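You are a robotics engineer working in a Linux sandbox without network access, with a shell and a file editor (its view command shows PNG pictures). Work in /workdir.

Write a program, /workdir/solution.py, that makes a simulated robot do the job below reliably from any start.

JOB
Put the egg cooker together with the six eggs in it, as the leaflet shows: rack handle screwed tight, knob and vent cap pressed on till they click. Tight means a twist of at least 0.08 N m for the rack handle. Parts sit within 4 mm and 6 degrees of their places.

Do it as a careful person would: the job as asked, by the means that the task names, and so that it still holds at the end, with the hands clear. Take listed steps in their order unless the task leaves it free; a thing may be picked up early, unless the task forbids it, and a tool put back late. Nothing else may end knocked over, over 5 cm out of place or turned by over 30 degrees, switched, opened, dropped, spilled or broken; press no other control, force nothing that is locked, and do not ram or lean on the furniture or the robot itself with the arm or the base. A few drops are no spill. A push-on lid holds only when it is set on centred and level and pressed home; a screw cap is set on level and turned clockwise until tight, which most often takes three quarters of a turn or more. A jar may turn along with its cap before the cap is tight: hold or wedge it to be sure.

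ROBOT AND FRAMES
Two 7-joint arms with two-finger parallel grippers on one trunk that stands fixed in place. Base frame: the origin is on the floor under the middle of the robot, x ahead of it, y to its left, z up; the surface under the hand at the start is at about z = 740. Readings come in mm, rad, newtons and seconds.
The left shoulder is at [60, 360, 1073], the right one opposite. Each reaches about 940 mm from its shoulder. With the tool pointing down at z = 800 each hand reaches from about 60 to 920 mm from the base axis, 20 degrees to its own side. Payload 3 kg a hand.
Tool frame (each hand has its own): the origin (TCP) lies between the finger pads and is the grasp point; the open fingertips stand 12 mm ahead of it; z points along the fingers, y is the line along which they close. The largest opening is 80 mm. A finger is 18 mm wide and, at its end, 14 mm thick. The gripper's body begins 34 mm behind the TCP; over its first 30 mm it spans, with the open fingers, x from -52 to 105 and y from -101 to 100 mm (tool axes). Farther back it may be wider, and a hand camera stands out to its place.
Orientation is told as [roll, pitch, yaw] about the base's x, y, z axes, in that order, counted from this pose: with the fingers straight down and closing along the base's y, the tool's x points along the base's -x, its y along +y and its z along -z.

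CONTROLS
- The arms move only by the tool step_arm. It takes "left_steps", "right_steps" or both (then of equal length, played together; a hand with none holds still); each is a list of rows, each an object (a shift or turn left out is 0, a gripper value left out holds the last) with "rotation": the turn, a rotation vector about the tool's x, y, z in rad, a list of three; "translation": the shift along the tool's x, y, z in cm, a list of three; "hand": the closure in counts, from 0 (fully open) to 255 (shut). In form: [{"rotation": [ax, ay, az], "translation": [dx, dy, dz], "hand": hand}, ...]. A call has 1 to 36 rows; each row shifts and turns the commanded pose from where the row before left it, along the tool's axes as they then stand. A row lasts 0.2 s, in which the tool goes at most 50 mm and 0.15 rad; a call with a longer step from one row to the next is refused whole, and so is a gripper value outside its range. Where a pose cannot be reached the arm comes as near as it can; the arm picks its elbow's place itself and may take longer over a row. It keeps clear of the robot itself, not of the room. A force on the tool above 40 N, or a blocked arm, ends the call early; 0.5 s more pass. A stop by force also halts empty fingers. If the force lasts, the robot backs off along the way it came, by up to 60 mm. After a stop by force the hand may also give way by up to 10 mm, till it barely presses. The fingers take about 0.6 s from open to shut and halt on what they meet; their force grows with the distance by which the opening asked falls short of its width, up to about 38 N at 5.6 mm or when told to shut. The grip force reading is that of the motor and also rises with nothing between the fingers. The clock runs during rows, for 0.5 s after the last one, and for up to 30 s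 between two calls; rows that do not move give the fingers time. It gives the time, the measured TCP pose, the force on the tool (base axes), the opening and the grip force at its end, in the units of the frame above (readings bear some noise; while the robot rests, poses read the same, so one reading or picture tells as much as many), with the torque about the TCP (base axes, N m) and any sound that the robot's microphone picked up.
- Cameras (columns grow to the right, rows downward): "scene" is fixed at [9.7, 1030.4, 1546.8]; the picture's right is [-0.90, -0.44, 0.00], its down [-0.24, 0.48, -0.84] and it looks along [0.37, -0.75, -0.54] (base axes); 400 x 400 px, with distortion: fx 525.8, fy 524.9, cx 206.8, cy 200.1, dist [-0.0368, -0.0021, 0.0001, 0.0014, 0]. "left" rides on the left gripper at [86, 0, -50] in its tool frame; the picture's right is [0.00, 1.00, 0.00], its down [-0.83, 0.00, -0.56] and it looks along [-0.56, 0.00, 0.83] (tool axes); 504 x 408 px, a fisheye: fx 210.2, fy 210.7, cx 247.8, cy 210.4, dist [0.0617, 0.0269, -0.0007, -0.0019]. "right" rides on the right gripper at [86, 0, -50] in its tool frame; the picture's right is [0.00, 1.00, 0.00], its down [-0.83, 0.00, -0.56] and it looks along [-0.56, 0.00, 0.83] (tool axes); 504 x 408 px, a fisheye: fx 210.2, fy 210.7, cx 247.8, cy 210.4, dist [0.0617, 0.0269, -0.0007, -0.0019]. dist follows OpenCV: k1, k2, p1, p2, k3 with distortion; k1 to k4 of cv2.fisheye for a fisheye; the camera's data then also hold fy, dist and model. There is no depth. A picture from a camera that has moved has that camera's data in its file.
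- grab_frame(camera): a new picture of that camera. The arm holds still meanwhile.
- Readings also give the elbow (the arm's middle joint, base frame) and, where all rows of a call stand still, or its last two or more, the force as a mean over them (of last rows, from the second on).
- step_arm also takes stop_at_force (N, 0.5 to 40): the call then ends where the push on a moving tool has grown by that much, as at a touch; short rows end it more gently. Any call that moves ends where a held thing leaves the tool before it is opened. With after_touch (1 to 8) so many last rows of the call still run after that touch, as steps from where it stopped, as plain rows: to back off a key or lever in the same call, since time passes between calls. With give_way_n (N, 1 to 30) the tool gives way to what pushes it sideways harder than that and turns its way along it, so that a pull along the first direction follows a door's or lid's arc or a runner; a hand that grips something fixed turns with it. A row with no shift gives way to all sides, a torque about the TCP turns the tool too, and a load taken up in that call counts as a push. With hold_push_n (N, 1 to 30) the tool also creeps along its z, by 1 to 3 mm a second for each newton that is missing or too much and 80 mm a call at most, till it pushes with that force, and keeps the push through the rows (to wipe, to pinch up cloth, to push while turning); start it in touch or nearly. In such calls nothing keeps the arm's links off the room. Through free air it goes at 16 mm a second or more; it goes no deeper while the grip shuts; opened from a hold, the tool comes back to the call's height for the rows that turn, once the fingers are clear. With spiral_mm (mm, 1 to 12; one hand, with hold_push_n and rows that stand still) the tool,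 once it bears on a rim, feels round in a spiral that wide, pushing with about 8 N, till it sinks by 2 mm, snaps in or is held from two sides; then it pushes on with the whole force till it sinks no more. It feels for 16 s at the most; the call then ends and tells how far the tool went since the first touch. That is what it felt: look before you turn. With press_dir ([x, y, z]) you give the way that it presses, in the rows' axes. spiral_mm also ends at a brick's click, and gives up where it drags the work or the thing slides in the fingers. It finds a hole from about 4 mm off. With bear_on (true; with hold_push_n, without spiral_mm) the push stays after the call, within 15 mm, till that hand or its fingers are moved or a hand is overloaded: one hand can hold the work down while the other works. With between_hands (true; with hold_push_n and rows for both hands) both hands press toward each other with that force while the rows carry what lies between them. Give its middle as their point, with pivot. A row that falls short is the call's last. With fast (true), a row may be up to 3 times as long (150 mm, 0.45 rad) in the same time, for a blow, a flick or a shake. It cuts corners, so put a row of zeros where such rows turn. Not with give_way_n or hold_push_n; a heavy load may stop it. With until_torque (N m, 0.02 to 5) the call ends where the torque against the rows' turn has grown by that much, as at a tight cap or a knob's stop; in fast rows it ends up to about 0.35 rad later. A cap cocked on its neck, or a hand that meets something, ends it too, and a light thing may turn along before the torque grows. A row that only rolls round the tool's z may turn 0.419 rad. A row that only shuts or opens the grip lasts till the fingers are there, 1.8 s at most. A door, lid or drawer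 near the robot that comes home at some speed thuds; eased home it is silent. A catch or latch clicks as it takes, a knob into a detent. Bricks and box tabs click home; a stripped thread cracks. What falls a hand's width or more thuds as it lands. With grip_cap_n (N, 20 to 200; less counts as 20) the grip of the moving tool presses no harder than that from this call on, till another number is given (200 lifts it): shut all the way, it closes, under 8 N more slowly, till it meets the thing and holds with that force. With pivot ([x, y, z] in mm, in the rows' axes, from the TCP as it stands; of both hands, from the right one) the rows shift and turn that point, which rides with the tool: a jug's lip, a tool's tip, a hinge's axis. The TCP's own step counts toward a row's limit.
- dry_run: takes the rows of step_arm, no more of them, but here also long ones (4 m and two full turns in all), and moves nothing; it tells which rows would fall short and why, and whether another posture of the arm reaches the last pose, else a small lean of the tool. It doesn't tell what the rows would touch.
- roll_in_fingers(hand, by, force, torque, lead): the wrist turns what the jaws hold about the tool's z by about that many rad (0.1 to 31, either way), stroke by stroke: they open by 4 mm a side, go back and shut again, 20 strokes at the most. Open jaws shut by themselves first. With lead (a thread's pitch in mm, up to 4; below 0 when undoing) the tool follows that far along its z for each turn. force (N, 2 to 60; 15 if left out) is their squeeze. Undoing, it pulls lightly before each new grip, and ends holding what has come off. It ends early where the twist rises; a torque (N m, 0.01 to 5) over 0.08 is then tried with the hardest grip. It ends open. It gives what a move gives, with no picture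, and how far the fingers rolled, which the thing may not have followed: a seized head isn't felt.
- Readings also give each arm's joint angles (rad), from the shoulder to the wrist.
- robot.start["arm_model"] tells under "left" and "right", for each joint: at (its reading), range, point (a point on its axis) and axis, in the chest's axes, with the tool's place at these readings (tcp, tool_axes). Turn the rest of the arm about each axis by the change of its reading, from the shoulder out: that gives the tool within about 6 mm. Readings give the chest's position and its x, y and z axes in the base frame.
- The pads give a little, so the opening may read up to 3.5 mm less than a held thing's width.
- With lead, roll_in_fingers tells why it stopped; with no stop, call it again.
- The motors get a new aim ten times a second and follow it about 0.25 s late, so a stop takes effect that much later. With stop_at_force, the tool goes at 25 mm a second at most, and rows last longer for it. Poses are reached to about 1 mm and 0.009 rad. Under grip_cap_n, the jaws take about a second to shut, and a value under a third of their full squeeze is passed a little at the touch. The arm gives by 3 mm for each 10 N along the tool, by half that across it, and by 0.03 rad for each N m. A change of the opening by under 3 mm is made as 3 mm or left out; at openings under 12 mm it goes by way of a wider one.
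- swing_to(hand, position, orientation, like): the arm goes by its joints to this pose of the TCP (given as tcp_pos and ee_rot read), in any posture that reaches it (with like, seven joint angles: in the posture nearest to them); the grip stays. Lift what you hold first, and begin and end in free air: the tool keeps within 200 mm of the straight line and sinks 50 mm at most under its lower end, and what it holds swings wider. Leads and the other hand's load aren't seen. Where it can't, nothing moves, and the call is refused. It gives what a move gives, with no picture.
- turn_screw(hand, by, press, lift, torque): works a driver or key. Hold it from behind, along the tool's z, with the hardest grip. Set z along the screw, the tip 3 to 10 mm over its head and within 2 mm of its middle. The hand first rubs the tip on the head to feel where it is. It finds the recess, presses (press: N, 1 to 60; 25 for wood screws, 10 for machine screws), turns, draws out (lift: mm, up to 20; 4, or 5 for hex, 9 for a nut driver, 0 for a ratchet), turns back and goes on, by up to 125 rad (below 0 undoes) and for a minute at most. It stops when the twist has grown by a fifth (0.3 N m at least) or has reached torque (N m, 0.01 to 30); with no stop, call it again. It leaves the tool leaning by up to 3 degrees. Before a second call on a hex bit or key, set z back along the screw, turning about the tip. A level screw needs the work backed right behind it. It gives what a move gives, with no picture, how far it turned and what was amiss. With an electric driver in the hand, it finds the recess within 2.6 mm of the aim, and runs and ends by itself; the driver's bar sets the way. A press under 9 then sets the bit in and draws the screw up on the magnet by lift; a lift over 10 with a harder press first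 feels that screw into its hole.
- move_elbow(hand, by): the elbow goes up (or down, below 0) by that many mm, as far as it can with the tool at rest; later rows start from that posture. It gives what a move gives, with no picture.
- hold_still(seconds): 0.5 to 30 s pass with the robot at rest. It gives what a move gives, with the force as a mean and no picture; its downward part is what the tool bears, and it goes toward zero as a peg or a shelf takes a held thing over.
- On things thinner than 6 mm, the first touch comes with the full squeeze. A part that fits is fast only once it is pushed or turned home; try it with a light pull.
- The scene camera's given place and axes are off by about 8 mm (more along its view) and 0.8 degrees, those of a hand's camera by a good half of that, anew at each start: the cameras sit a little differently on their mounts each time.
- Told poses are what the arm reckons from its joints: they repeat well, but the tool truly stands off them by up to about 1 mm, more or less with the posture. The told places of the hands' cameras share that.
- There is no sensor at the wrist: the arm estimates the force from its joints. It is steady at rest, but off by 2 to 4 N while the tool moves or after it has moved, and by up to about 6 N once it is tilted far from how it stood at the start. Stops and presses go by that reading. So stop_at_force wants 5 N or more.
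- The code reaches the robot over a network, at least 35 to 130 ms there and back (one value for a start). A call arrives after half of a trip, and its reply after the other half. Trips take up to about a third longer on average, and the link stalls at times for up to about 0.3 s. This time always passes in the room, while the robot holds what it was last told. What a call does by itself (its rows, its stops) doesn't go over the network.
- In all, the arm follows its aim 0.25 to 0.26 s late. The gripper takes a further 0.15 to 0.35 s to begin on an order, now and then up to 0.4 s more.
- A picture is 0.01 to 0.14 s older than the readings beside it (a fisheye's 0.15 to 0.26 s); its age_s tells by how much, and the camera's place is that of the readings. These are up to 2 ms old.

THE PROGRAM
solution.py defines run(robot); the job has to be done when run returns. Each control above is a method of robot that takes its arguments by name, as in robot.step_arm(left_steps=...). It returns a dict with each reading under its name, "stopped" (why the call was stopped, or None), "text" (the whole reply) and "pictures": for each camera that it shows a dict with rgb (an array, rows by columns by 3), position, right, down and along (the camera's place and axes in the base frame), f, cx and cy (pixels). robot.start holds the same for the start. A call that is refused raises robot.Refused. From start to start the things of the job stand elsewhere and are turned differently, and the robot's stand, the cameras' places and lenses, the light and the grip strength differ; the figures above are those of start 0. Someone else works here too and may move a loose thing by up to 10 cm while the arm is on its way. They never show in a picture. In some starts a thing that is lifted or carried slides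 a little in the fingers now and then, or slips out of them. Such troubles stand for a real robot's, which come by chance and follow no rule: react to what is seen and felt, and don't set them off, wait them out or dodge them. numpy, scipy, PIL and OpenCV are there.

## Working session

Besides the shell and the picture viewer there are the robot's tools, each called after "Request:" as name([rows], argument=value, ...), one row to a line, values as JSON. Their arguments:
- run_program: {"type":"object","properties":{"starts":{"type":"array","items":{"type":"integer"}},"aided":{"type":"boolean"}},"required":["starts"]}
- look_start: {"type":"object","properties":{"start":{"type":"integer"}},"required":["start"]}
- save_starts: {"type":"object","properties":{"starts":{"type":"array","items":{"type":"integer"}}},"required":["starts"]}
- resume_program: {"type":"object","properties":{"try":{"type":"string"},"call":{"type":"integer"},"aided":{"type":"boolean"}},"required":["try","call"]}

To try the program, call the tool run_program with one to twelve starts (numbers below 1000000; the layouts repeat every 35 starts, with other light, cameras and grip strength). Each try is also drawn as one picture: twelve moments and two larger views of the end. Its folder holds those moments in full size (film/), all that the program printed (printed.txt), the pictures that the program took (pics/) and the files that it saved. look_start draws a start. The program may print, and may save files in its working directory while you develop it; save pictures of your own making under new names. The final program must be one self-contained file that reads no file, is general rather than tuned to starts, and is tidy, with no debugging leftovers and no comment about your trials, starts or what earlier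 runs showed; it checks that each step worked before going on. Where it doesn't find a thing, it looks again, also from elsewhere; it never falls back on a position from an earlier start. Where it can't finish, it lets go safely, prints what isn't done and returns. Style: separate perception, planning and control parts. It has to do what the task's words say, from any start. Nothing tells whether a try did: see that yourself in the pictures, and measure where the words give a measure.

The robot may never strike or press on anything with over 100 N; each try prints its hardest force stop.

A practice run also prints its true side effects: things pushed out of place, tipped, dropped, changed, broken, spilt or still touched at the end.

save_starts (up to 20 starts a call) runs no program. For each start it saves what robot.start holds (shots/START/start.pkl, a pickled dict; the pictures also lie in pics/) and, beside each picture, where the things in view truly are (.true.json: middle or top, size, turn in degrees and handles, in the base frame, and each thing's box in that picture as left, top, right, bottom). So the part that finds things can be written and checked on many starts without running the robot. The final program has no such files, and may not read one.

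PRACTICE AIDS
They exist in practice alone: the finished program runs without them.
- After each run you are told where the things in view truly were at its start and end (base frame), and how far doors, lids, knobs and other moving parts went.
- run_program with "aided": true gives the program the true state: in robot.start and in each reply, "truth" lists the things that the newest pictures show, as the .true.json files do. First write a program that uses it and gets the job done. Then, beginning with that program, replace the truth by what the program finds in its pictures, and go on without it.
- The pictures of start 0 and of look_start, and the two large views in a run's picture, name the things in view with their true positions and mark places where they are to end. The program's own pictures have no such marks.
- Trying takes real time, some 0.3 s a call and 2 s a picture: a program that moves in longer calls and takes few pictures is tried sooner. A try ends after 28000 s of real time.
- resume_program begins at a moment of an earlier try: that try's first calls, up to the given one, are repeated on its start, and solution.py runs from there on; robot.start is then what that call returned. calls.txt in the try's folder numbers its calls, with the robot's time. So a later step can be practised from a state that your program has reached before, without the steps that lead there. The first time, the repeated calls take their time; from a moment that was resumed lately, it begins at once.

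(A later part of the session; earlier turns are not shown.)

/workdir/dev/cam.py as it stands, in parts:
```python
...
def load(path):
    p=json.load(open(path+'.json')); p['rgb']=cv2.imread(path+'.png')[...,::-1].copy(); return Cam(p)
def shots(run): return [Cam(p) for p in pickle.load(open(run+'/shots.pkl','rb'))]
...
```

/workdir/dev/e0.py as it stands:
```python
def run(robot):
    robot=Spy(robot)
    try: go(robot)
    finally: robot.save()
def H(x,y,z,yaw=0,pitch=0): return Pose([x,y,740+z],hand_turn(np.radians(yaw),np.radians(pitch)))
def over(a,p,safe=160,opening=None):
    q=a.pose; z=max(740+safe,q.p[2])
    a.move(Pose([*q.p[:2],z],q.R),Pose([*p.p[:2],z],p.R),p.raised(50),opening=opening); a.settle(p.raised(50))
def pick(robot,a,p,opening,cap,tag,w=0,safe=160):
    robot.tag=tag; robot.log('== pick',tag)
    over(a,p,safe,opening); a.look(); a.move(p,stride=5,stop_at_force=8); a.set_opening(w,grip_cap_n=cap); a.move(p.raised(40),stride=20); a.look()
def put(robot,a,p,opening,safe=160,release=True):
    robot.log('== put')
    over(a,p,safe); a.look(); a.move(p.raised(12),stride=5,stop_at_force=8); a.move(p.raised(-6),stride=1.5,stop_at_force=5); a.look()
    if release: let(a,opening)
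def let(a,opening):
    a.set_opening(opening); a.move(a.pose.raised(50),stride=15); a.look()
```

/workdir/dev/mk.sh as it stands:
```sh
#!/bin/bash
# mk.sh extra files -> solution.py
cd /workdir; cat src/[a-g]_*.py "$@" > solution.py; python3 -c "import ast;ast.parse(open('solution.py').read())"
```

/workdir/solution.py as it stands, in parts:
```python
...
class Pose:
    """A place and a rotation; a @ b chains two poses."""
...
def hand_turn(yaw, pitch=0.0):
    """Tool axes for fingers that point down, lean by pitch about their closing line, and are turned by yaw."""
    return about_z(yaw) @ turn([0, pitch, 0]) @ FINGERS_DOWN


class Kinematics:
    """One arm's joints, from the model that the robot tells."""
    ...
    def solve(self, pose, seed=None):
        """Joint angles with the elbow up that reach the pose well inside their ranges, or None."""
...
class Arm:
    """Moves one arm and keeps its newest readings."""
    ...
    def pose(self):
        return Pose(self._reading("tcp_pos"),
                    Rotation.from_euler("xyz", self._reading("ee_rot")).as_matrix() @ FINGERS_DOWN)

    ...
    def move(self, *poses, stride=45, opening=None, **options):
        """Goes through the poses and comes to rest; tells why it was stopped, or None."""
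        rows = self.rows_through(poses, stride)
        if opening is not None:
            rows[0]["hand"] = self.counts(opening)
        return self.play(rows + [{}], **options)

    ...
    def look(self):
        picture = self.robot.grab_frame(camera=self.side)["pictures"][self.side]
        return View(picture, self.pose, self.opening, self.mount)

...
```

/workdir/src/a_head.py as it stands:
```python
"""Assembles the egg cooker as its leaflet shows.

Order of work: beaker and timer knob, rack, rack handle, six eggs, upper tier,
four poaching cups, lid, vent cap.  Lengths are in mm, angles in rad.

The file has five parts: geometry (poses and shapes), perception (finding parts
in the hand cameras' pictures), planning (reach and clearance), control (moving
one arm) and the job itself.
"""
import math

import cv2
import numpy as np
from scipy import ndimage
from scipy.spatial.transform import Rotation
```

```bash
cd /workdir; cat dev/sh.py dev/tab.py dev/dims.py dev/mont.py; python3 dev/tab.py 0 1 2 3; ls shots/0 shots/0/pics; ls v
```

```text
import sys; sys.path.insert(0,'/workdir/dev')
from cam import *
# sh.py run scale cols idx-range [crop]
run,s,cols=sys.argv[1],float(sys.argv[2]),int(sys.argv[3])
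C=shots(run); idx=eval('['+sys.argv[4]+']'); idx=[j for i in idx for j in (i if isinstance(i,range) else [i])]
cr=list(map(int,sys.argv[5].split(','))) if len(sys.argv)>5 else [0,0,504,408]
ims=[]
for i in idx:
    c=C[i]; im=np.zeros((408,504,3),np.uint8); im[:c.rgb.shape[0],:c.rgb.shape[1]]=c.rgb
    im=cv2.resize(im[cr[1]:cr[3],cr[0]:cr[2]].copy(),None,fx=s,fy=s,interpolation=cv2.INTER_CUBIC if s>1 else cv2.INTER_AREA); cv2.putText(im,'%d %s'%(i,c.p['tag']),(5,16),0,.5,(255,255,0),1); ims.append(im)
while len(ims)%cols: ims.append(ims[0]*0)
save('/workdir/v/a.png',np.vstack([np.hstack(ims[i:i+cols]) for i in range(0,len(ims),cols)]))
print(len(C))
import json,pickle,sys
for i in map(int,sys.argv[1:]):
    T={}
    for c in ['scene','left','right']:
        for t in json.load(open(f'shots/{i}/pics/000_{c}.true.json'))['things']:
            T[(t['name'],tuple(t['centre']))]=t
    s=pickle.load(open(f'shots/{i}/start.pkl','rb'))
    print('==',i,'L',s['left_tcp_pos'],s['left_ee_rot'],'R',s['right_tcp_pos'],s['right_ee_rot'], s['chest position'])
    by={}
    for t in T.values(): by.setdefault(t['name'],[]).append(t)
    o=[]
    for n,l in sorted(by.items()):
        o.append(n.split()[-1]+':'+' '.join('(%d,%d,%d|%d%s)'%(*t['centre'],t['yaw'],'' if not t['tilt'] else ' t%d'%t['tilt']) for t in l))
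    print('   '+'  '.join(o))
import sys,pickle,time; sys.path.insert(0,'dev')
for f in ('src/a_head.py','src/b_geom.py','dev/shapes_dev.py','src/d_see.py'): exec(open(f).read())
np.set_printoptions(precision=2,suppress=True,linewidth=160)
R0=np.diag([-1.,1,-1]); M={'left':Mount(),'right':Mount()}
A=pickle.load(open('runs/004_start0/shots.pkl','rb'))[8:]; B=pickle.load(open('runs/005_start0/shots.pkl','rb'))
sh=A+B[2:25]+[B[33]]
V=[View(p,Pose(p['tcp'],Rotation.from_euler('xyz',p['ee']).as_matrix()@R0),80,M[p['cam']]) for p in sh]
for v,p in zip(V,sh): v.cam=p['cam']
S=build(D); r=np.radians
def F(n,x,y,z=740,yaw=0): return Part(S[n],Pose.flat(x,y,z,r(yaw)))
P=[F('base',479.5,-60),F('rack',400,242,740,58),F('tier',647,210,740,82),F('lid',675,-305,740,9),F('cup',699,73),F('cup',611,-12),F('cup',619,-133),F('cup',731,-86),F('knob',726,-15),F('cap',439,102),F('beaker',441,-202),
 F('egg',523,-288),F('egg',325,-234),F('egg',510,-363),F('egg',440,-270,744),F('egg',440,-394,744),F('egg',368,-394,744)]
ax=np.array([np.cos(r(5))*np.sin(r(78.5)),np.sin(r(5))*np.sin(r(78.5)),np.cos(r(78.5))]); Rh=swing_between(UP,ax)
P.append(Part(S['handle'],Pose(np.array([379,-185,752])-22*ax,Rh)))
P0=[p.middle.copy() for p in P]
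keys=list(D); D0=dict(D); pre={'base':'b','rack':'r','tier':'t','lid':'l','cup':'c','knob':'k','cap':'v','beaker':'w','egg':'e','handle':'h'}
fixed={'r_x','r_y','t_pz','l_sz','c_z','k_z','v_z','w_z','h_top'}
nv,npart=len(V),len(P); N=12+6*nv+6*npart+len(keys)
for it,(span,usedim) in enumerate([(8,0),(8,0),(6,0),(5,0),(4,1),(4,1),(3,1),(3,1),(2.5,1),(2,1),(2,1),(2,1)]):
    H=np.zeros((N,N)); g=np.zeros(N); tot=[]
    alt={}
    if usedim:
        for k in keys:
            if k in fixed: continue
            d=dict(D); d[k]+=1e-4; alt[k]=build(d)
    for i,v in enumerate(V):
        for j,p in enumerate(P):
            if np.linalg.norm(p.middle-v.told.p)>420: continue
            m=EdgeMatch(v,p,[q for q in P if q is not p],span)
            if m.count<5: continue
            J=np.zeros((m.count,N)); Jc=-m.motion_slopes(v.camera.p); c=6*(v.cam=='right')
            J[:,c:c+3]=Jc[:,:3]@v.hand.R; J[:,c+3:c+6]=Jc[:,3:]@v.hand.R
            J[:,12+6*i:18+6*i]=Jc; o=12+6*nv+6*j; J[:,o:o+6]=m.motion_slopes(p.middle)
            eye=p.pose.to_local(v.camera.p); L=p.shape.edges(eye)[0]
            for n,k in enumerate(keys):
                if k in alt and k[0]==pre[p.shape.name]:
                    L2=alt[k][p.shape.name].edges(eye)[0]
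                    if len(L2)==len(L):
                        dd=(L2-L)[m.index]/1e-4
                        if np.abs(dd).max()<100: J[:,12+6*nv+6*npart+n]=np.sum(m.slope*(dd@p.pose.R.T),1)
            for inner in range(1):
                w=m.weights(span/2)/0.5**2; e=m.misses()
            H+=J.T@(J*w[:,None]); g+=J.T@(w*e); tot.append((np.sum(w*e*e),w.sum()))
    sig=[];cur=[]
    for c in ('left','right'): sig+=[4]*3+[.01]*3; cur+=[*M[c].offset,*M[c].tilt]
    for v in V: sig+=[.5]*3+[.002]*3; cur+=list(v.nudge)
    for p,p0 in zip(P,P0):
        ly=p.shape.name=='handle'
        sig+=[.4,.4,.4 if ly else 1e-3]+([.1]*3 if ly else [1e-5,1e-5,.1]); cur+=list(p.middle-p0)+[0]*3
    for k in keys: sig.append(0.2 if k=='e_k' else 3); cur.append(D[k]-D0[k])
    sig=np.array(sig); x=np.linalg.solve(H+np.diag(sig**-2.),g-np.array(cur)/sig**2)
    for c,o in (('left',0),('right',6)): M[c].offset+=x[o:o+3]; M[c].tilt+=x[o+3:o+6]
    for i,v in enumerate(V): v.nudge+=x[12+6*i:18+6*i]; v.clear=v._clear_pixels()
    for n,k in enumerate(keys): D[k]+=x[12+6*nv+6*npart+n]
    S=build(D)
    for j,p in enumerate(P):
        o=12+6*nv+6*j; p.pose=p.pose.turned(turn(x[o+3:o+6]),p.middle).shifted(x[o:o+3]); p.shape=S[p.shape.name]
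    t=np.sum(tot,0); print(it,span,round((t[0]/t[1])**.5,3),int(t[1]),M['left'].offset,np.degrees(M['left'].tilt),M['right'].offset,np.degrees(M['right'].tilt),flush=True)
print({k:round(float(v),2) for k,v in D.items()})
print('nudge rms',np.std([v.nudge[:3] for v in V],0),np.degrees(np.std([v.nudge[3:] for v in V],0)))
print([(p.shape.name,(p.middle-p0).round(1).tolist(),round(np.degrees(p.pose.yaw),1)) for p,p0 in zip(P,P0)]); print(np.degrees(P[-1].pose.tilt))
pickle.dump((D,[(p.shape.name,p.pose.p,p.pose.R) for p in P],{c:(m.offset,m.tilt) for c,m in M.items()},[v.nudge for v in V]),open('dev/dims.pkl','wb'))
for i,v in enumerate(V):
    im=cv2.resize(sh[i]['rgb'],None,fx=3,fy=3,interpolation=cv2.INTER_CUBIC)
    for p in P:
        m=EdgeMatch(v,p,[q for q in P if q is not p],2)
        if m.count:
            for uv,w in zip(v.project(p.pose.to_world(m.local)),m.weights(1)/m.share): cv2.circle(im,tuple(((uv+.5)*3*4-2).astype(int)),5,(0,0,255) if w>.3 else (255,0,255),-1,cv2.LINE_AA,2)
    cv2.imwrite('v/d%02d.png'%i,im[...,::-1])
import sys, cv2, numpy as np
# mont.py out scale cols files...
out, s, cols = sys.argv[1], float(sys.argv[2]), int(sys.argv[3])
ims=[]
for f in sys.argv[4:]:
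    crop=None
    if '@' in f:
        f,c=f.split('@'); crop=list(map(int,c.split(',')))
    im=cv2.imread(f)
    if crop: im=im[crop[1]:crop[3],crop[0]:crop[2]]
    ims.append(cv2.resize(im,None,fx=s,fy=s,interpolation=cv2.INTER_CUBIC if s>1 else cv2.INTER_AREA))
h=max(i.shape[0] for i in ims); w=max(i.shape[1] for i in ims)
rows=(len(ims)+cols-1)//cols
M=np.zeros((rows*h,cols*w,3),np.uint8)
for k,i in enumerate(ims):
    M[k//cols*h:k//cols*h+i.shape[0],k%cols*w:k%cols*w+i.shape[1]]=i
cv2.imwrite(out,M)
== 0 L [487.5, 199.1, 1089.7] [0.0, 0.0, 0.0] R [450.0, -258.6, 1060.2] [0.0, 0.0, 0.0] [0.0, 0.1, 1073.2]
   lid:(675,-305,778|-81)  base:(447,-60,768|-90)  rack:(400,242,765|-32)  egg:(523,-288,768|-126) (440,-270,772|-90) (325,-234,768|74) (510,-363,768|-99) (368,-394,772|-90) (440,-394,772|-90)  cup:(699,73,756|172) (611,-12,756|-67) (619,-133,756|-97) (731,-86,756|23)  handle:(379,-185,752|109 t78)  tier:(647,210,799|172)  beaker:(441,-202,773|-85)
== 1 L [531.0, 292.1, 1034.1] [0.0, 0.002, -0.002] R [563.8, -130.0, 1013.1] [0.002, -0.004, -0.005] [-0.0, 0.2, 1072.9]
   lid:(585,-231,778|-3)  base:(397,91,768|-90)  rack:(357,372,765|-30)  egg:(318,-119,772|-90) (390,-119,772|-90) (359,-309,768|-91) (390,-181,772|-90) (247,-286,768|109) (390,-243,772|-90)  cup:(565,182,756|-99) (592,96,756|-95) (646,-79,756|-179) (600,8,756|152)  handle:(307,-52,762|-104)  tier:(597,366,799|67)  beaker:(450,-87,773|-85)
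== 2 L [497.0, 349.1, 1058.6] [0.0, 0.0, 0.0] R [506.2, -201.1, 1030.4] [0.0, 0.0, 0.0] [0.0, 0.1, 1072.8]
   lid:(637,-222,778|-88)  base:(497,61,768|-86)  rack:(469,297,765|-90)  egg:(425,-176,772|-87) (497,-172,772|-87) (428,-237,772|-87) (500,-234,772|-87) (431,-299,772|-87) (776,-180,768|-151)  cup:(770,286,756|-110) (684,77,756|-175) (677,-15,756|-92) (786,-40,756|-5)  handle:(393,-98,752|116 t79)  tier:(635,293,799|-92)  beaker:(510,-95,773|-80)
== 3 L [507.7, 233.5, 1022.8] [0.0, 0.0, 0.0] R [572.8, -252.2, 1094.6] [0.0, 0.0, 0.0] [0.1, -0.0, 1072.9]
   lid:(687,-272,778|-88)  base:(555,-4,768|-89)  rack:(504,262,765|-81)  egg:(449,-229,772|-90) (521,-229,772|-90) (449,-291,772|-90) (521,-291,772|-90) (449,-353,772|-90) (521,-353,772|-90)  cup:(729,81,756|9) (716,-5,756|-91) (808,-33,756|108) (817,-122,756|89)  handle:(502,-148,752|-16 t79)  tier:(696,241,799|-99)  beaker:(571,-155,773|28)
shots/0:
pics
start.pkl

shots/0/pics:
000_left.json
000_left.png
000_left.true.json
000_right.json
000_right.png
000_right.true.json
000_scene.json
000_scene.png
000_scene.true.json
a.png
b.png
c.png
d00.png
d01.png
d02.png
d03.png
d04.png
d05.png
d06.png
d07.png
d08.png
d09.png
d10.png
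d11.png
d12.png
d13.png
d14.png
d15.png
d16.png
d17.png
d18.png
d19.png
d20.png
d21.png
d22.png
d23.png
d24.png
d25.png
d26.png
d27.png
d28.png
d29.png
d30.png
d31.png
d32.png
d33.png
d34.png
d35.png
d36.png
d37.png
d38.png
d39.png
```

View /workdir/start0/pics/000_scene.png

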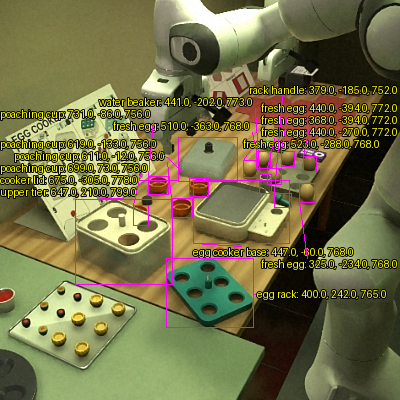

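```bash
cd /workdir; python3 dev/sh.py 004_start0 1 3 "0,2,4,6,8,10"; cat dev/cam.py | head -20; cat runs/008_start0/log.txt | head -40
```

```text
import numpy as np, cv2, pickle, json
class Cam:
    def __init__(s,p):
        s.pos=np.array(p['position'],float); R=np.array([p['right'],p['down'],p['along']],float)
        u,_,vt=np.linalg.svd(R); s.R=u@vt
        s.f=np.array([p['f'],p.get('fy',p['f'])]); s.c=np.array([p['cx'],p['cy']]); s.k=np.array(p['dist'],float); s.model=p['model']
        s.rgb=p.get('rgb'); s.p=p
    def proj(s,P):
        q=(np.asarray(P,float)-s.pos)@s.R.T
        if s.model=='fisheye':
            r=np.hypot(q[...,0],q[...,1])+1e-12; t=np.arctan2(r,q[...,2]); t2=t*t; k=s.k
            d=t*(1+t2*(k[0]+t2*(k[1]+t2*(k[2]+t2*k[3]))))
            return q[...,:2]*(d/r)[...,None]*s.f+s.c
        x=q[...,0]/q[...,2]; y=q[...,1]/q[...,2]; r2=x*x+y*y; k=s.k
        g=1+r2*(k[0]+r2*(k[1]+r2*k[4]))
        return np.stack([x*g+2*k[2]*x*y+k[3]*(r2+2*x*x), y*g+k[2]*(r2+2*y*y)+2*k[3]*x*y],-1)*s.f+s.c
    def ray(s,uv):
        m=(np.asarray(uv,float)-s.c)/s.f
        if s.model=='fisheye':
            d=np.linalg.norm(m,axis=-1)+1e-12; t=d.copy(); k=s.k
== pick handle
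#1 step r 17  t95.8 [393.9, -185.8, 808.1] [-0.2, -0.1, 0.5] F [-1.2, 0.5, 0.7] w 44.1 g 0.0  
#2 shot 0 right handle
#3 step r 12 {'stop_at_force': 8} t97.8 [394.6, -185.3, 785.3] [0.3, 0.0, 0.5] F [-0.5, 0.2, 1.1] w 44.1 g 0.1 stopped in row 7 (right hand): touch 
#4 step r 1 {'grip_cap_n': 200} t99.7 [393.8, -185.9, 785.3] [0.4, 0.0, 0.5] F [-0.2, 0.5, -0.9] w 0.0 g 29.5  
#5 step r 2  t100.6 [393.2, -185.5, 797.6] [-0.3, 0.2, 0.5] F [-1.1, 1.0, -0.5] w 0.0 g 29.8  
#6 shot 1 right handle
== put
#7 step r 19  t105.1 [419.6, 169.9, 808.3] [-0.1, -0.2, 90.1] F [-3.0, 0.1, 0.5] w 0.0 g 30.0  
#8 shot 2 right handle
#9 step r 9 {'stop_at_force': 8} t107.6 [419.9, 169.8, 769.8] [-0.1, -0.2, 90.1] F [-2.2, -0.2, -0.6] w 0.0 g 29.4  
#10 step r 13 {'stop_at_force': 5} t110.7 [421.0, 169.6, 752.4] [0.0, 0.2, 89.7] F [-2.2, 0.8, -0.3] w 0.0 g 29.4  
#11 shot 3 right handle
#12 step r 1  t112.0 [420.7, 169.5, 752.3] [0.0, 0.1, 89.7] F [-0.6, 0.8, 1.2] w 44.1 g 0.0  
#13 step r 5  t113.5 [420.7, 170.4, 802.0] [0.0, 0.2, 89.7] F [-2.1, 0.3, -1.1] w 44.5 g 0.1  
#14 shot 4 right handle
== pick handle2
#15 step r 14  t116.9 [419.9, 170.9, 807.1] [0.0, 48.2, 89.8] F [-1.3, -0.4, -1.2] w 44.5 g 0.1  
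#16 shot 5 right handle2
#17 step r 11 {'stop_at_force': 8} t119.7 [419.8, 171.0, 757.5] [0.0, 48.2, 90.2] F [-2.8, -0.3, -0.3] w 44.5 g 0.0  
#18 step r 1 {'grip_cap_n': 200} t121.6 [419.6, 171.6, 757.7] [0.2, 47.9, 90.5] F [-2.4, -0.9, -1.5] w 0.0 g 25.7  
#19 step r 3  t122.7 [419.9, 170.8, 797.8] [0.2, 47.9, 90.0] F [-1.9, -0.1, -0.6] w 0.0 g 26.2  
#20 shot 6 right handle2
== put
#21 step r 17  t126.7 [420.3, 168.9, 828.0] [-0.4, -30.1, 60.1] F [-1.0, 1.0, 0.9] w 0.0 g 25.5  
#22 step r 2  t127.7 [419.5, 171.2, 828.6] [0.1, -30.0, 60.0] F [-1.5, 0.4, -0.1] w 0.0 g 26.1  
#23 step r 2  t128.6 [420.4, 169.7, 827.9] [0.1, -30.0, 60.0] F [-2.3, 0.9, 0.2] w 0.0 g 26.6  
#24 shot 7 right handle2
#25 step r 9 {'stop_at_force': 8} t131.0 [419.2, 169.5, 789.1] [0.1, -30.0, 60.0] F [-2.7, 1.3, 0.2] w 0.0 g 26.1  
#26 step r 13 {'stop_at_force': 5} t134.3 [419.4, 170.0, 772.0] [0.1, -29.9, 60.0] F [-1.3, 1.3, -0.2] w 0.0 g 26.5  
#27 shot 8 right handle2
#28 step r 1  t135.7 [419.4, 170.1, 772.1] [0.1, -29.9, 60.0] F [-1.1, 1.2, 0.0] w 44.5 g 0.0  
#29 step r 5  t137.2 [419.7, 169.9, 821.6] [0.1, -29.9, 60.0] F [-2.0, 0.7, -0.7] w 44.5 g 0.1  
#30 shot 9 right handle2
#31 step r 2  t138.4 [419.4, 169.9, 861.7] [0.0, -29.9, 60.0] F [-1.0, 0.1, 0.7] w 44.5 g 0.1  
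#32 step r 10  t140.9 [419.7, 170.2, 830.0] [-0.2, -0.2, -0.1] F [-1.0, -0.8, -0.6] w 44.5 g 0.1  
#33 shot 10 right standTraceback (most recent call last):
  File "/workdir/dev/sh.py", line 5, in <module>
    C=shots(run); idx=eval('['+sys.argv[4]+']'); idx=[j for i in idx for j in (i if isinstance(i,range) else [i])]
  File "/workdir/dev/cam.py", line 42, in shots
    def shots(run): return [Cam(p) for p in pickle.load(open(run+'/shots.pkl','rb'))]
                                                        ~~~~^^^^^^^^^^^^^^^^^^^^^^^
FileNotFoundError: [Errno 2] No such file or directory: '004_start0/shots.pkl'
```

View /workdir/v/a.png

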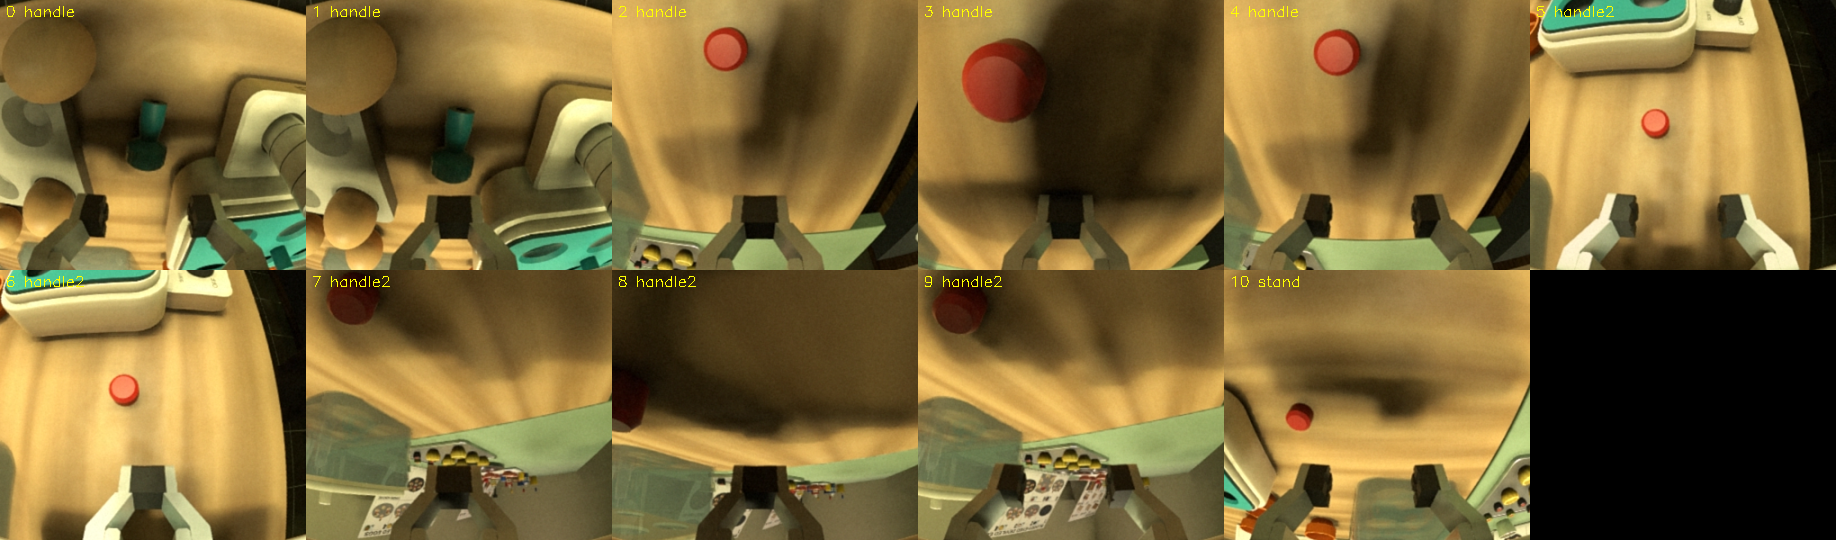

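```bash
cd /workdir; python3 dev/sh.py runs/004_start0 1 3 "0,2,4,6,8,10"; python3 - <<'E'
import pickle,numpy as np
for r in ['004','005','007']:
    S=pickle.load(open(f'runs/{r}_start0/shots.pkl','rb'))
    print(r,[(i,p['cam'][0],[int(x) for x in p.get('tcp',[])],[int(np.degrees(a)) for a in p.get('ee',[])]) for i,p in enumerate(S)][:14])
E
head -c 1500 shots/0/pics/000_left.true.json; cat shots/0/pics/000_left.json
```

```text
24
004 [(0, 'l', [838, 129, 1019], [0, -30, 0]), (1, 'l', [840, 31, 1018], [0, -30, 0]), (2, 'l', [838, -59, 1019], [0, -30, 0]), (3, 'l', [803, -80, 944], [0, -20, 0]), (4, 'l', [806, 29, 945], [0, -20, 0]), (5, 'l', [805, 129, 945], [0, -20, 0]), (6, 'l', [788, 109, 891], [0, 0, 0]), (7, 'l', [788, 5, 890], [0, 0, 0]), (8, 'l', [465, 102, 802], [0, 19, 0]), (9, 'l', [436, 102, 821], [0, 0, 0]), (10, 'l', [406, 241, 840], [0, 0, 0]), (11, 'l', [383, 242, 839], [0, -21, 0]), (12, 'l', [440, 242, 847], [0, 32, 0]), (13, 'l', [678, 210, 917], [0, 24, 0])]
005 [(0, 'r', [449, -150, 949], [0, 0, 0]), (1, 'r', [449, -150, 949], [0, 0, 0]), (2, 'r', [486, -60, 902], [0, 32, 0]), (3, 'r', [450, -54, 899], [0, 14, 59]), (4, 'r', [446, -139, 912], [0, -15, 89]), (5, 'r', [458, -74, 907], [0, 4, 130]), (6, 'r', [395, -111, 906], [0, -15, 45]), (7, 'r', [403, -15, 912], [0, -10, -45]), (8, 'r', [446, -52, 908], [0, 9, -80]), (9, 'r', [450, -200, 836], [0, 32, 0]), (10, 'r', [405, -232, 869], [0, -10, 79]), (11, 'r', [403, -182, 864], [0, -6, -69]), (12, 'r', [337, -200, 855], [0, -30, 0]), (13, 'r', [715, -305, 882], [0, 32, 0])]
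007 [(0, 'r', [441, -202, 846], [0, 0, 90]), (1, 'r', [440, -201, 836], [0, 0, 89]), (2, 'r', [365, -100, 854], [0, 0, 0]), (3, 'r', [365, -99, 809], [0, 0, 0]), (4, 'r', [365, -100, 859], [0, 0, 0]), (5, 'r', [726, -15, 804], [0, 0, 0]), (6, 'r', [725, -15, 794], [0, 0, 0]), (7, 'r', [369, -21, 839], [0, 0, 90]), (8, 'r', [368, -21, 794], [0, 0, 90]), (9, 'r', [369, -20, 782], [0, 0, 90]), (10, 'r', [367, -21, 832], [0, 0, 90]), (11, 'l', [399, 242, 823], [0, 0, 57]), (12, 'l', [400, 241, 812], [0, 0, 57]), (13, 'l', [480, -59, 863], [0, 0, 0])]
{"time_s": 0.0, "things": [{"name": "egg cooker base", "centre": [447.0, -60.0, 768.0], "size": [208.0, 219.0, 56.0], "yaw": -90.0, "tilt": 0, "foot_top_z": [740.0, 796.0], "box": [51, 41, 182, 179]}, {"name": "egg rack", "centre": [400.0, 242.0, 765.0], "size": [184.0, 130.0, 51.0], "yaw": -32.0, "tilt": 0, "foot_top_z": [740.0, 791.0], "box": [215, 13, 343, 142]}, {"name": "fresh egg", "centre": [523.0, -288.0, 768.0], "size": [43.0, 43.0, 56.0], "yaw": -126.0, "tilt": 0, "foot_top_z": [740.0, 796.0], "box": [32, 151, 54, 174]}, {"name": "fresh egg", "centre": [440.0, -270.0, 772.0], "size": [43.0, 43.0, 56.0], "yaw": -90.0, "tilt": 0, "foot_top_z": [744.0, 800.0], "box": [20, 116, 44, 142]}, {"name": "fresh egg", "centre": [325.0, -234.0, 768.0], "size": [43.0, 43.0, 56.0], "yaw": 74.0, "tilt": 0, "foot_top_z": [740.0, 796.0], "box": [12, 51, 50, 90]}, {"name": "fresh egg", "centre": [510.0, -363.0, 768.0], "size": [43.0, 43.0, 56.0], "yaw": -99.0, "tilt": 0, "foot_top_z": [740.0, 796.0], "box": [12, 149, 34, 171]}, {"name": "fresh egg", "centre": [368.0, -394.0, 772.0], "size": [43.0, 43.0, 56.0], "yaw": -90.0, "tilt": 0, "foot_top_z": [744.0, 800.0], "box": [-10, 92, 8, 119]}, {"name": "fresh egg", "centre": [440.0, -394.0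, 772.0], "size": [43.0, 43.0, 56.0], "yaw": -90.0, "tilt": 0, "foot_top_z": [744.0, 800.0], "box": [-8, 123, 16, 149]}, {"name": "upper tier", "centre": [647.0, 210.0, 799.0], "size": [204.0, 150.0, 118.0], "yaw": 172.0, "tilt": 0, "foot_top_z": [740.0{"position": [400.2, 198.6, 1139.5], "right": [0.0003, 1.0, 0.0002], "down": [0.8268, -0.0004, 0.5624], "along": [0.5624, -0.0, -0.8268], "f": 210.2, "cx": 247.8, "cy": 210.4, "fy": 210.7, "dist": [0.0617, 0.0269, -0.0007, -0.0019], "model": "fisheye", "age_s": 0.184}
```

View /workdir/v/a.png

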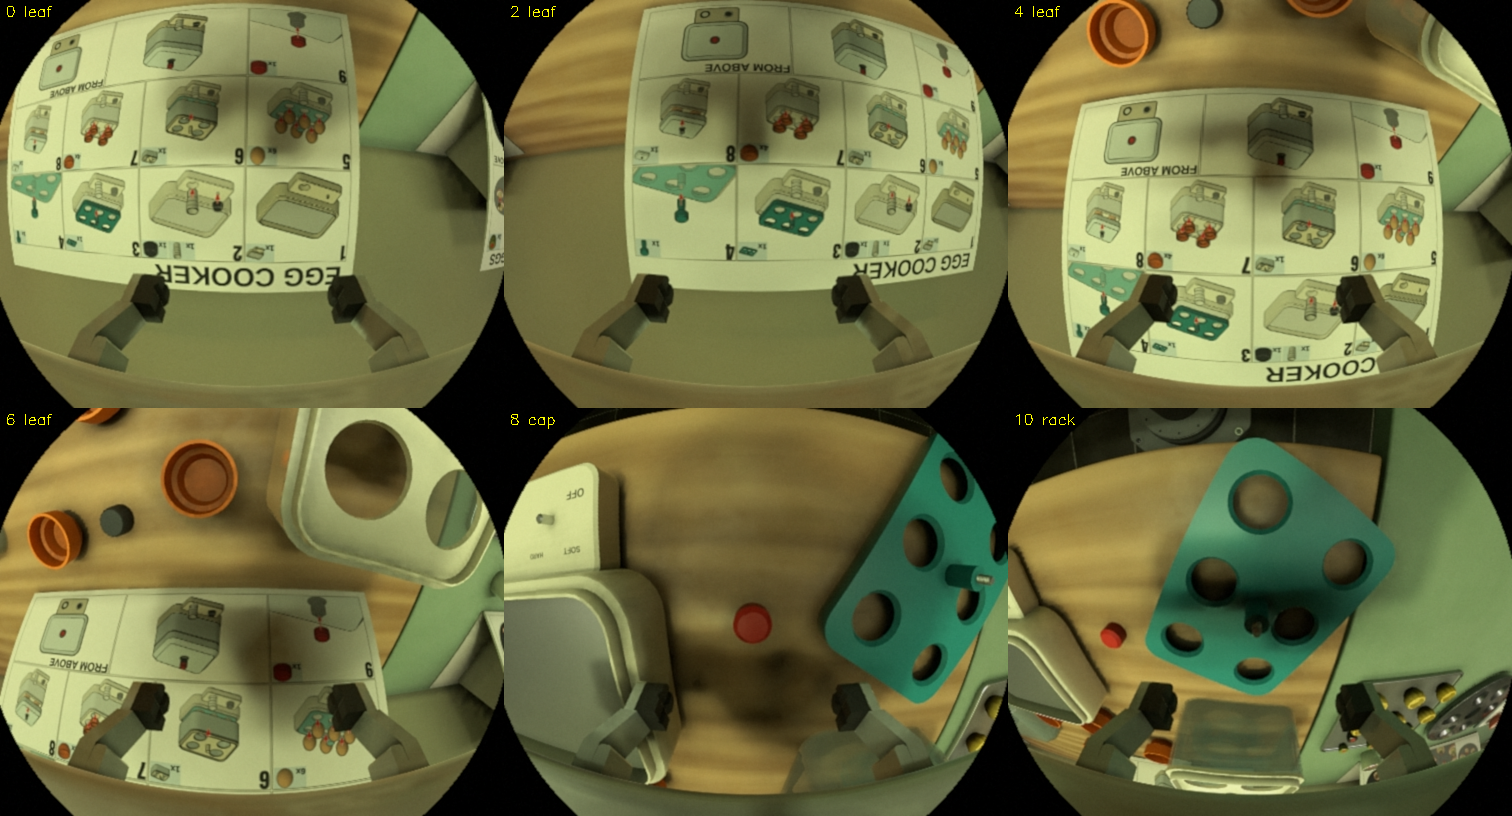

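```bash
cd /workdir; cat > dev/e2.py <<'E'
CAM=np.array([86.,0,-50])
def campose(x,y,z,yaw,pitch):
    R=hand_turn(np.radians(yaw),np.radians(pitch)); return Pose(np.array([x,y,740+z])-R@CAM,R)
SURVEY=[(360,340,360,0,15),(680,340,360,-70,15),(660,90,360,-10,15),(520,230,360,-150,10),(360,70,360,40,15)]
def go(robot):
    L,R=Arm(robot,'left'),Arm(robot,'right')
    def park(a): 
        s=a.kinematics.sign; a.move(Pose([*a.pose.p[:2],max(1060,a.pose.p[2])],a.pose.R),H(400,520*s,340))
    park(R)
    for a in (L,R):
        s=a.kinematics.sign; a.reply=robot.last
        for x,y,z,yaw,p in SURVEY:
            a.move(campose(x,y*s,z,yaw*s,p)); a.look()
        if a is L: park(L)
E
dev/mk.sh dev/dbg.py dev/e0.py dev/e2.py; python3 - <<'E'
import pickle
exec(open('/workdir/solution.py').read())
st=pickle.load(open('/workdir/shots/0/start.pkl','rb'))
for side in ('left','right'):
    k=Kinematics(side,st); s=k.sign
    for x,y,z,yaw,p in SURVEY:
        P=campose(x,y*s,z,yaw*s,p); q=k.solve(P); print(side,P.p.round(),None if q is None else q.round(2))
E
```

```text
left [ 430.  340. 1029.] [ 0.05 -0.33 -0.    2.5   0.01  1.24  0.04]
left [ 704.  274. 1029.] [ 0.19  0.43  0.    1.57 -0.23  1.29 -0.95]
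left [ 729.   78. 1029.] None
left [ 454.  192. 1036.] [ 0.45 -0.36 -0.    2.58 -0.19  0.84 -2.05]
left [ 414.  115. 1029.] [ 0.52 -0.25 -0.    2.45  0.28  1.05  1.06]
right [ 430. -340. 1029.] [ 0.05 -0.33 -0.    2.5   0.01  1.24  0.04]
right [ 704. -274. 1029.] [ 0.19  0.43  0.    1.57 -0.23  1.29 -0.95]
right [ 729.  -78. 1029.] None
right [ 454. -192. 1036.] [ 0.45 -0.36 -0.    2.58 -0.19  0.84 -2.05]
right [ 414. -115. 1029.] [ 0.52 -0.25 -0.    2.45  0.28  1.05  1.06]
```

```bash
cd /workdir; sed -i 's/^SURVEY=.*/SURVEY=[(360,340,340,0,15),(660,340,385,-70,15),(630,120,385,-10,8),(520,230,385,-150,10),(360,70,340,40,15)]/' dev/e2.py; dev/mk.sh dev/dbg.py dev/e0.py dev/e2.py; python3 - <<'E'
import pickle
exec(open('/workdir/solution.py').read())
st=pickle.load(open('/workdir/shots/0/start.pkl','rb'))
for side in ('left',):
    k=Kinematics(side,st); s=k.sign
    for x,y,z,yaw,p in SURVEY:
        P=campose(x,y*s,z,yaw*s,p); q=k.solve(P); print(side,P.p.round(),None if q is None else q.round(2))
E
```

```text
left [ 430.  340. 1009.] [ 0.05 -0.31 -0.    2.53  0.01  1.18  0.04]
left [ 684.  274. 1054.] [ 0.2   0.34  0.    1.63 -0.23  1.31 -0.95]
left [ 707.  106. 1064.] [0.37 0.58 0.   1.22 0.03 1.47 0.19]
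left [ 454.  192. 1061.] [ 0.45 -0.4  -0.    2.54 -0.18  0.91 -2.06]
left [ 414.  115. 1009.] [ 0.52 -0.22 -0.    2.48  0.29  1.    1.05]
```

Request:
run_program(starts=[1,2,3,19], aided=true)

```text
start 1: the program ran to its end; ended at 42 s after 22 calls; force stops 0; side effects: none; picture: runs/009_start1/film.png
truly, at the start (base frame, mm): egg cooker base middle [397.0, 91.0, 768.0], turned -90.0 degrees; egg rack middle [357.0, 372.0, 765.0], turned -30.0 degrees; fresh egg middle [318.0, -119.0, 772.0], turned -90.0 degrees; fresh egg middle [390.0, -119.0, 772.0], turned -90.0 degrees; fresh egg middle [359.0, -309.0, 768.0], turned -91.0 degrees; fresh egg middle [390.0, -181.0, 772.0], turned -90.0 degrees; fresh egg middle [247.0, -286.0, 768.0], turned 109.0 degrees; fresh egg middle [390.0, -243.0, 772.0], turned -90.0 degrees; upper tier middle [597.0, 366.0, 799.0], turned 67.0 degrees; poaching cup middle [565.0, 182.0, 756.0], turned -99.0 degrees; poaching cup middle [592.0, 96.0, 756.0], turned -95.0 degrees; poaching cup middle [646.0, -79.0, 756.0], turned -179.0 degrees; poaching cup middle [600.0, 8.0, 756.0], turned 152.0 degrees; cooker lid middle [585.0, -231.0, 778.0], turned -3.0 degrees; water beaker middle [450.0, -87.0, 773.0], turned -85.0 degrees; rack handle middle [307.0, -52.0, 762.0], turned -104.0 degrees
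truly, at the end (base frame, mm): egg cooker base middle [397.0, 91.0, 768.0], turned -90.0 degrees; egg rack middle [357.0, 372.0, 765.0], turned -30.0 degrees; fresh egg middle [318.0, -119.0, 772.0], turned -90.0 degrees; fresh egg middle [390.0, -119.0, 772.0], turned -90.0 degrees; fresh egg middle [359.0, -309.0, 768.0], turned -91.0 degrees; fresh egg middle [390.0, -181.0, 772.0], turned -90.0 degrees; fresh egg middle [247.0, -286.0, 768.0], turned 109.0 degrees; fresh egg middle [390.0, -243.0, 772.0], turned -90.0 degrees; upper tier middle [597.0, 366.0, 799.0], turned 67.0 degrees; poaching cup middle [565.0, 182.0, 756.0], turned -99.0 degrees; poaching cup middle [592.0, 96.0, 756.0], turned -95.0 degrees; poaching cup middle [646.0, -79.0, 756.0], turned -179.0 degrees; poaching cup middle [600.0, 8.0, 756.0], turned 152.0 degrees; cooker lid middle [585.0, -231.0, 778.0], turned -3.0 degrees; water beaker middle [450.0, -87.0, 773.0], turned -85.0 degrees; rack handle middle [307.0, -52.0, 762.0], turned -104.0 degrees

start 2: the program ran to its end; ended at 40 s after 22 calls; force stops 0; side effects: none; picture: runs/009_start2/film.png
truly, at the start (base frame, mm): egg cooker base middle [497.0, 61.0, 768.0], turned -86.0 degrees; egg rack middle [469.0, 297.0, 765.0], turned -90.0 degrees; fresh egg middle [425.0, -176.0, 772.0], turned -87.0 degrees; fresh egg middle [497.0, -172.0, 772.0], turned -87.0 degrees; fresh egg middle [428.0, -237.0, 772.0], turned -87.0 degrees; fresh egg middle [500.0, -234.0, 772.0], turned -87.0 degrees; fresh egg middle [431.0, -299.0, 772.0], turned -87.0 degrees; fresh egg middle [776.0, -180.0, 768.0], turned -151.0 degrees; upper tier middle [635.0, 293.0, 799.0], turned -92.0 degrees; poaching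 cup middle [770.0, 286.0, 756.0], turned -110.0 degrees; poaching cup middle [684.0, 77.0, 756.0], turned -175.0 degrees; poaching cup middle [677.0, -15.0, 756.0], turned -92.0 degrees; poaching cup middle [786.0, -40.0, 756.0], turned -5.0 degrees; cooker lid middle [637.0, -222.0, 778.0], turned -88.0 degrees; water beaker middle [510.0, -95.0, 773.0], turned -80.0 degrees; rack handle middle [393.0, -98.0, 752.0], turned 116.0 degrees
truly, at the end (base frame, mm): egg cooker base middle [497.0, 61.0, 768.0], turned -86.0 degrees; egg rack middle [469.0, 297.0, 765.0], turned -90.0 degrees; fresh egg middle [425.0, -176.0, 772.0], turned -87.0 degrees; fresh egg middle [497.0, -172.0, 772.0], turned -87.0 degrees; fresh egg middle [428.0, -237.0, 772.0], turned -87.0 degrees; fresh egg middle [500.0, -234.0, 772.0], turned -87.0 degrees; fresh egg middle [431.0, -299.0, 772.0], turned -87.0 degrees; fresh egg middle [776.0, -180.0, 768.0], turned -151.0 degrees; upper tier middle [635.0, 293.0, 799.0], turned -92.0 degrees; poaching cup middle [770.0, 286.0, 756.0], turned -110.0 degrees; poaching cup middle [684.0, 77.0, 756.0], turned -175.0 degrees; poaching cup middle [677.0, -15.0, 756.0], turned -92.0 degrees; poaching cup middle [786.0, -40.0, 756.0], turned -5.0 degrees; cooker lid middle [637.0, -222.0, 778.0], turned -88.0 degrees; water beaker middle [510.0, -95.0, 773.0], turned -80.0 degrees; rack handle middle [393.0, -98.0, 752.0], turned 116.0 degrees

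start 3: the program ran to its end; ended at 40 s after 22 calls; force stops 0; side effects: none; picture: runs/009_start3/film.png
truly, at the start (base frame, mm): egg cooker base middle [555.0, -4.0, 768.0], turned -89.0 degrees; egg rack middle [504.0, 262.0, 765.0], turned -81.0 degrees; fresh egg middle [449.0, -229.0, 772.0], turned -90.0 degrees; fresh egg middle [521.0, -229.0, 772.0], turned -90.0 degrees; fresh egg middle [449.0, -291.0, 772.0], turned -90.0 degrees; fresh egg middle [521.0, -291.0, 772.0], turned -90.0 degrees; fresh egg middle [449.0, -353.0, 772.0], turned -90.0 degrees; fresh egg middle [521.0, -353.0, 772.0], turned -90.0 degrees; upper tier middle [696.0, 241.0, 799.0], turned -99.0 degrees; poaching cup middle [729.0, 81.0, 756.0], turned 9.0 degrees; poaching cup middle [716.0, -5.0, 756.0], turned -91.0 degrees; poaching cup middle [808.0, -33.0, 756.0], turned 108.0 degrees; poaching cup middle [817.0, -122.0, 756.0], turned 89.0 degrees; cooker lid middle [687.0, -272.0, 778.0], turned -88.0 degrees; water beaker middle [571.0, -155.0, 773.0], turned 28.0 degrees; rack handle middle [502.0, -148.0, 752.0], turned -16.0 degrees
truly, at the end (base frame, mm): egg cooker base middle [555.0, -4.0, 768.0], turned -89.0 degrees; egg rack middle [504.0, 262.0, 765.0], turned -81.0 degrees; fresh egg middle [449.0, -229.0, 772.0], turned -90.0 degrees; fresh egg middle [521.0, -229.0, 772.0], turned -90.0 degrees; fresh egg middle [449.0, -291.0, 772.0], turned -90.0 degrees; fresh egg middle [521.0, -291.0, 772.0], turned -90.0 degrees; fresh egg middle [449.0, -353.0, 772.0], turned -90.0 degrees; fresh egg middle [521.0, -353.0, 772.0], turned -90.0 degrees; upper tier middle [696.0, 241.0, 799.0], turned -99.0 degrees; poaching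 cup middle [729.0, 81.0, 756.0], turned 9.0 degrees; poaching cup middle [716.0, -5.0, 756.0], turned -91.0 degrees; poaching cup middle [808.0, -33.0, 756.0], turned 108.0 degrees; poaching cup middle [817.0, -122.0, 756.0], turned 89.0 degrees; cooker lid middle [687.0, -272.0, 778.0], turned -88.0 degrees; water beaker middle [571.0, -155.0, 773.0], turned 28.0 degrees; rack handle middle [502.0, -148.0, 752.0], turned -16.0 degrees

start 19: the program ran to its end; ended at 42 s after 22 calls; force stops 0; side effects: none; picture: runs/009_start19/film.png
truly, at the start (base frame, mm): egg cooker base middle [427.0, -7.0, 768.0], turned -94.0 degrees; egg rack middle [395.0, 244.0, 765.0], turned -171.0 degrees; fresh egg middle [368.0, -220.0, 772.0], turned -90.0 degrees; fresh egg middle [440.0, -220.0, 772.0], turned -90.0 degrees; fresh egg middle [368.0, -282.0, 772.0], turned -90.0 degrees; fresh egg middle [440.0, -282.0, 772.0], turned -90.0 degrees; fresh egg middle [368.0, -344.0, 772.0], turned -90.0 degrees; fresh egg middle [465.0, -431.0, 761.0], turned 5.0 degrees; upper tier middle [592.0, 240.0, 799.0], turned -92.0 degrees; poaching cup middle [719.0, 262.0, 756.0], turned -91.0 degrees; poaching cup middle [604.0, 89.0, 756.0], turned -87.0 degrees; poaching cup middle [602.0, -36.0, 756.0], turned -82.0 degrees; poaching cup middle [702.0, -85.0, 756.0], turned -32.0 degrees; cooker lid middle [644.0, -269.0, 778.0], turned -65.0 degrees; water beaker middle [482.0, -162.0, 773.0], turned -90.0 degrees; rack handle middle [318.0, -160.0, 752.0], turned -89.0 degrees
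truly, at the end (base frame, mm): egg cooker base middle [427.0, -7.0, 768.0], turned -94.0 degrees; egg rack middle [395.0, 244.0, 765.0], turned -171.0 degrees; fresh egg middle [368.0, -220.0, 772.0], turned -90.0 degrees; fresh egg middle [440.0, -220.0, 772.0], turned -90.0 degrees; fresh egg middle [368.0, -282.0, 772.0], turned -90.0 degrees; fresh egg middle [440.0, -282.0, 772.0], turned -90.0 degrees; fresh egg middle [368.0, -344.0, 772.0], turned -90.0 degrees; fresh egg middle [465.0, -431.0, 761.0], turned 5.0 degrees; upper tier middle [592.0, 240.0, 799.0], turned -92.0 degrees; poaching cup middle [719.0, 262.0, 756.0], turned -91.0 degrees; poaching cup middle [604.0, 89.0, 756.0], turned -87.0 degrees; poaching cup middle [602.0, -36.0, 756.0], turned -82.0 degrees; poaching cup middle [702.0, -85.0, 756.0], turned -32.0 degrees; cooker lid middle [644.0, -269.0, 778.0], turned -65.0 degrees; water beaker middle [482.0, -162.0, 773.0], turned -90.0 degrees; rack handle middle [318.0, -160.0, 752.0], turned -89.0 degrees
```

```bash
ls -la --time-style=full-iso /workdir/runs | tail -6
```

```text
drwxr-xr-x  4 agent agent 4096 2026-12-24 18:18:24.825944310 +0000 007_start0
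drwxr-xr-x  4 agent agent 4096 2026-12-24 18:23:28.641955414 +0000 008_start0
drwxr-xr-x  4 agent agent 4096 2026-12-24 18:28:39.849966788 +0000 009_start1
drwxr-xr-x  4 agent agent 4096 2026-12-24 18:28:47.145967055 +0000 009_start19
drwxr-xr-x  4 agent agent 4096 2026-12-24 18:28:41.793966860 +0000 009_start2
drwxr-xr-x  4 agent agent 4096 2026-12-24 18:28:47.665967074 +0000 009_start3
```

```bash
cd /workdir; python3 dev/sh.py runs/009_start19 0.8 5 "range(10)"
```

```text
10
```

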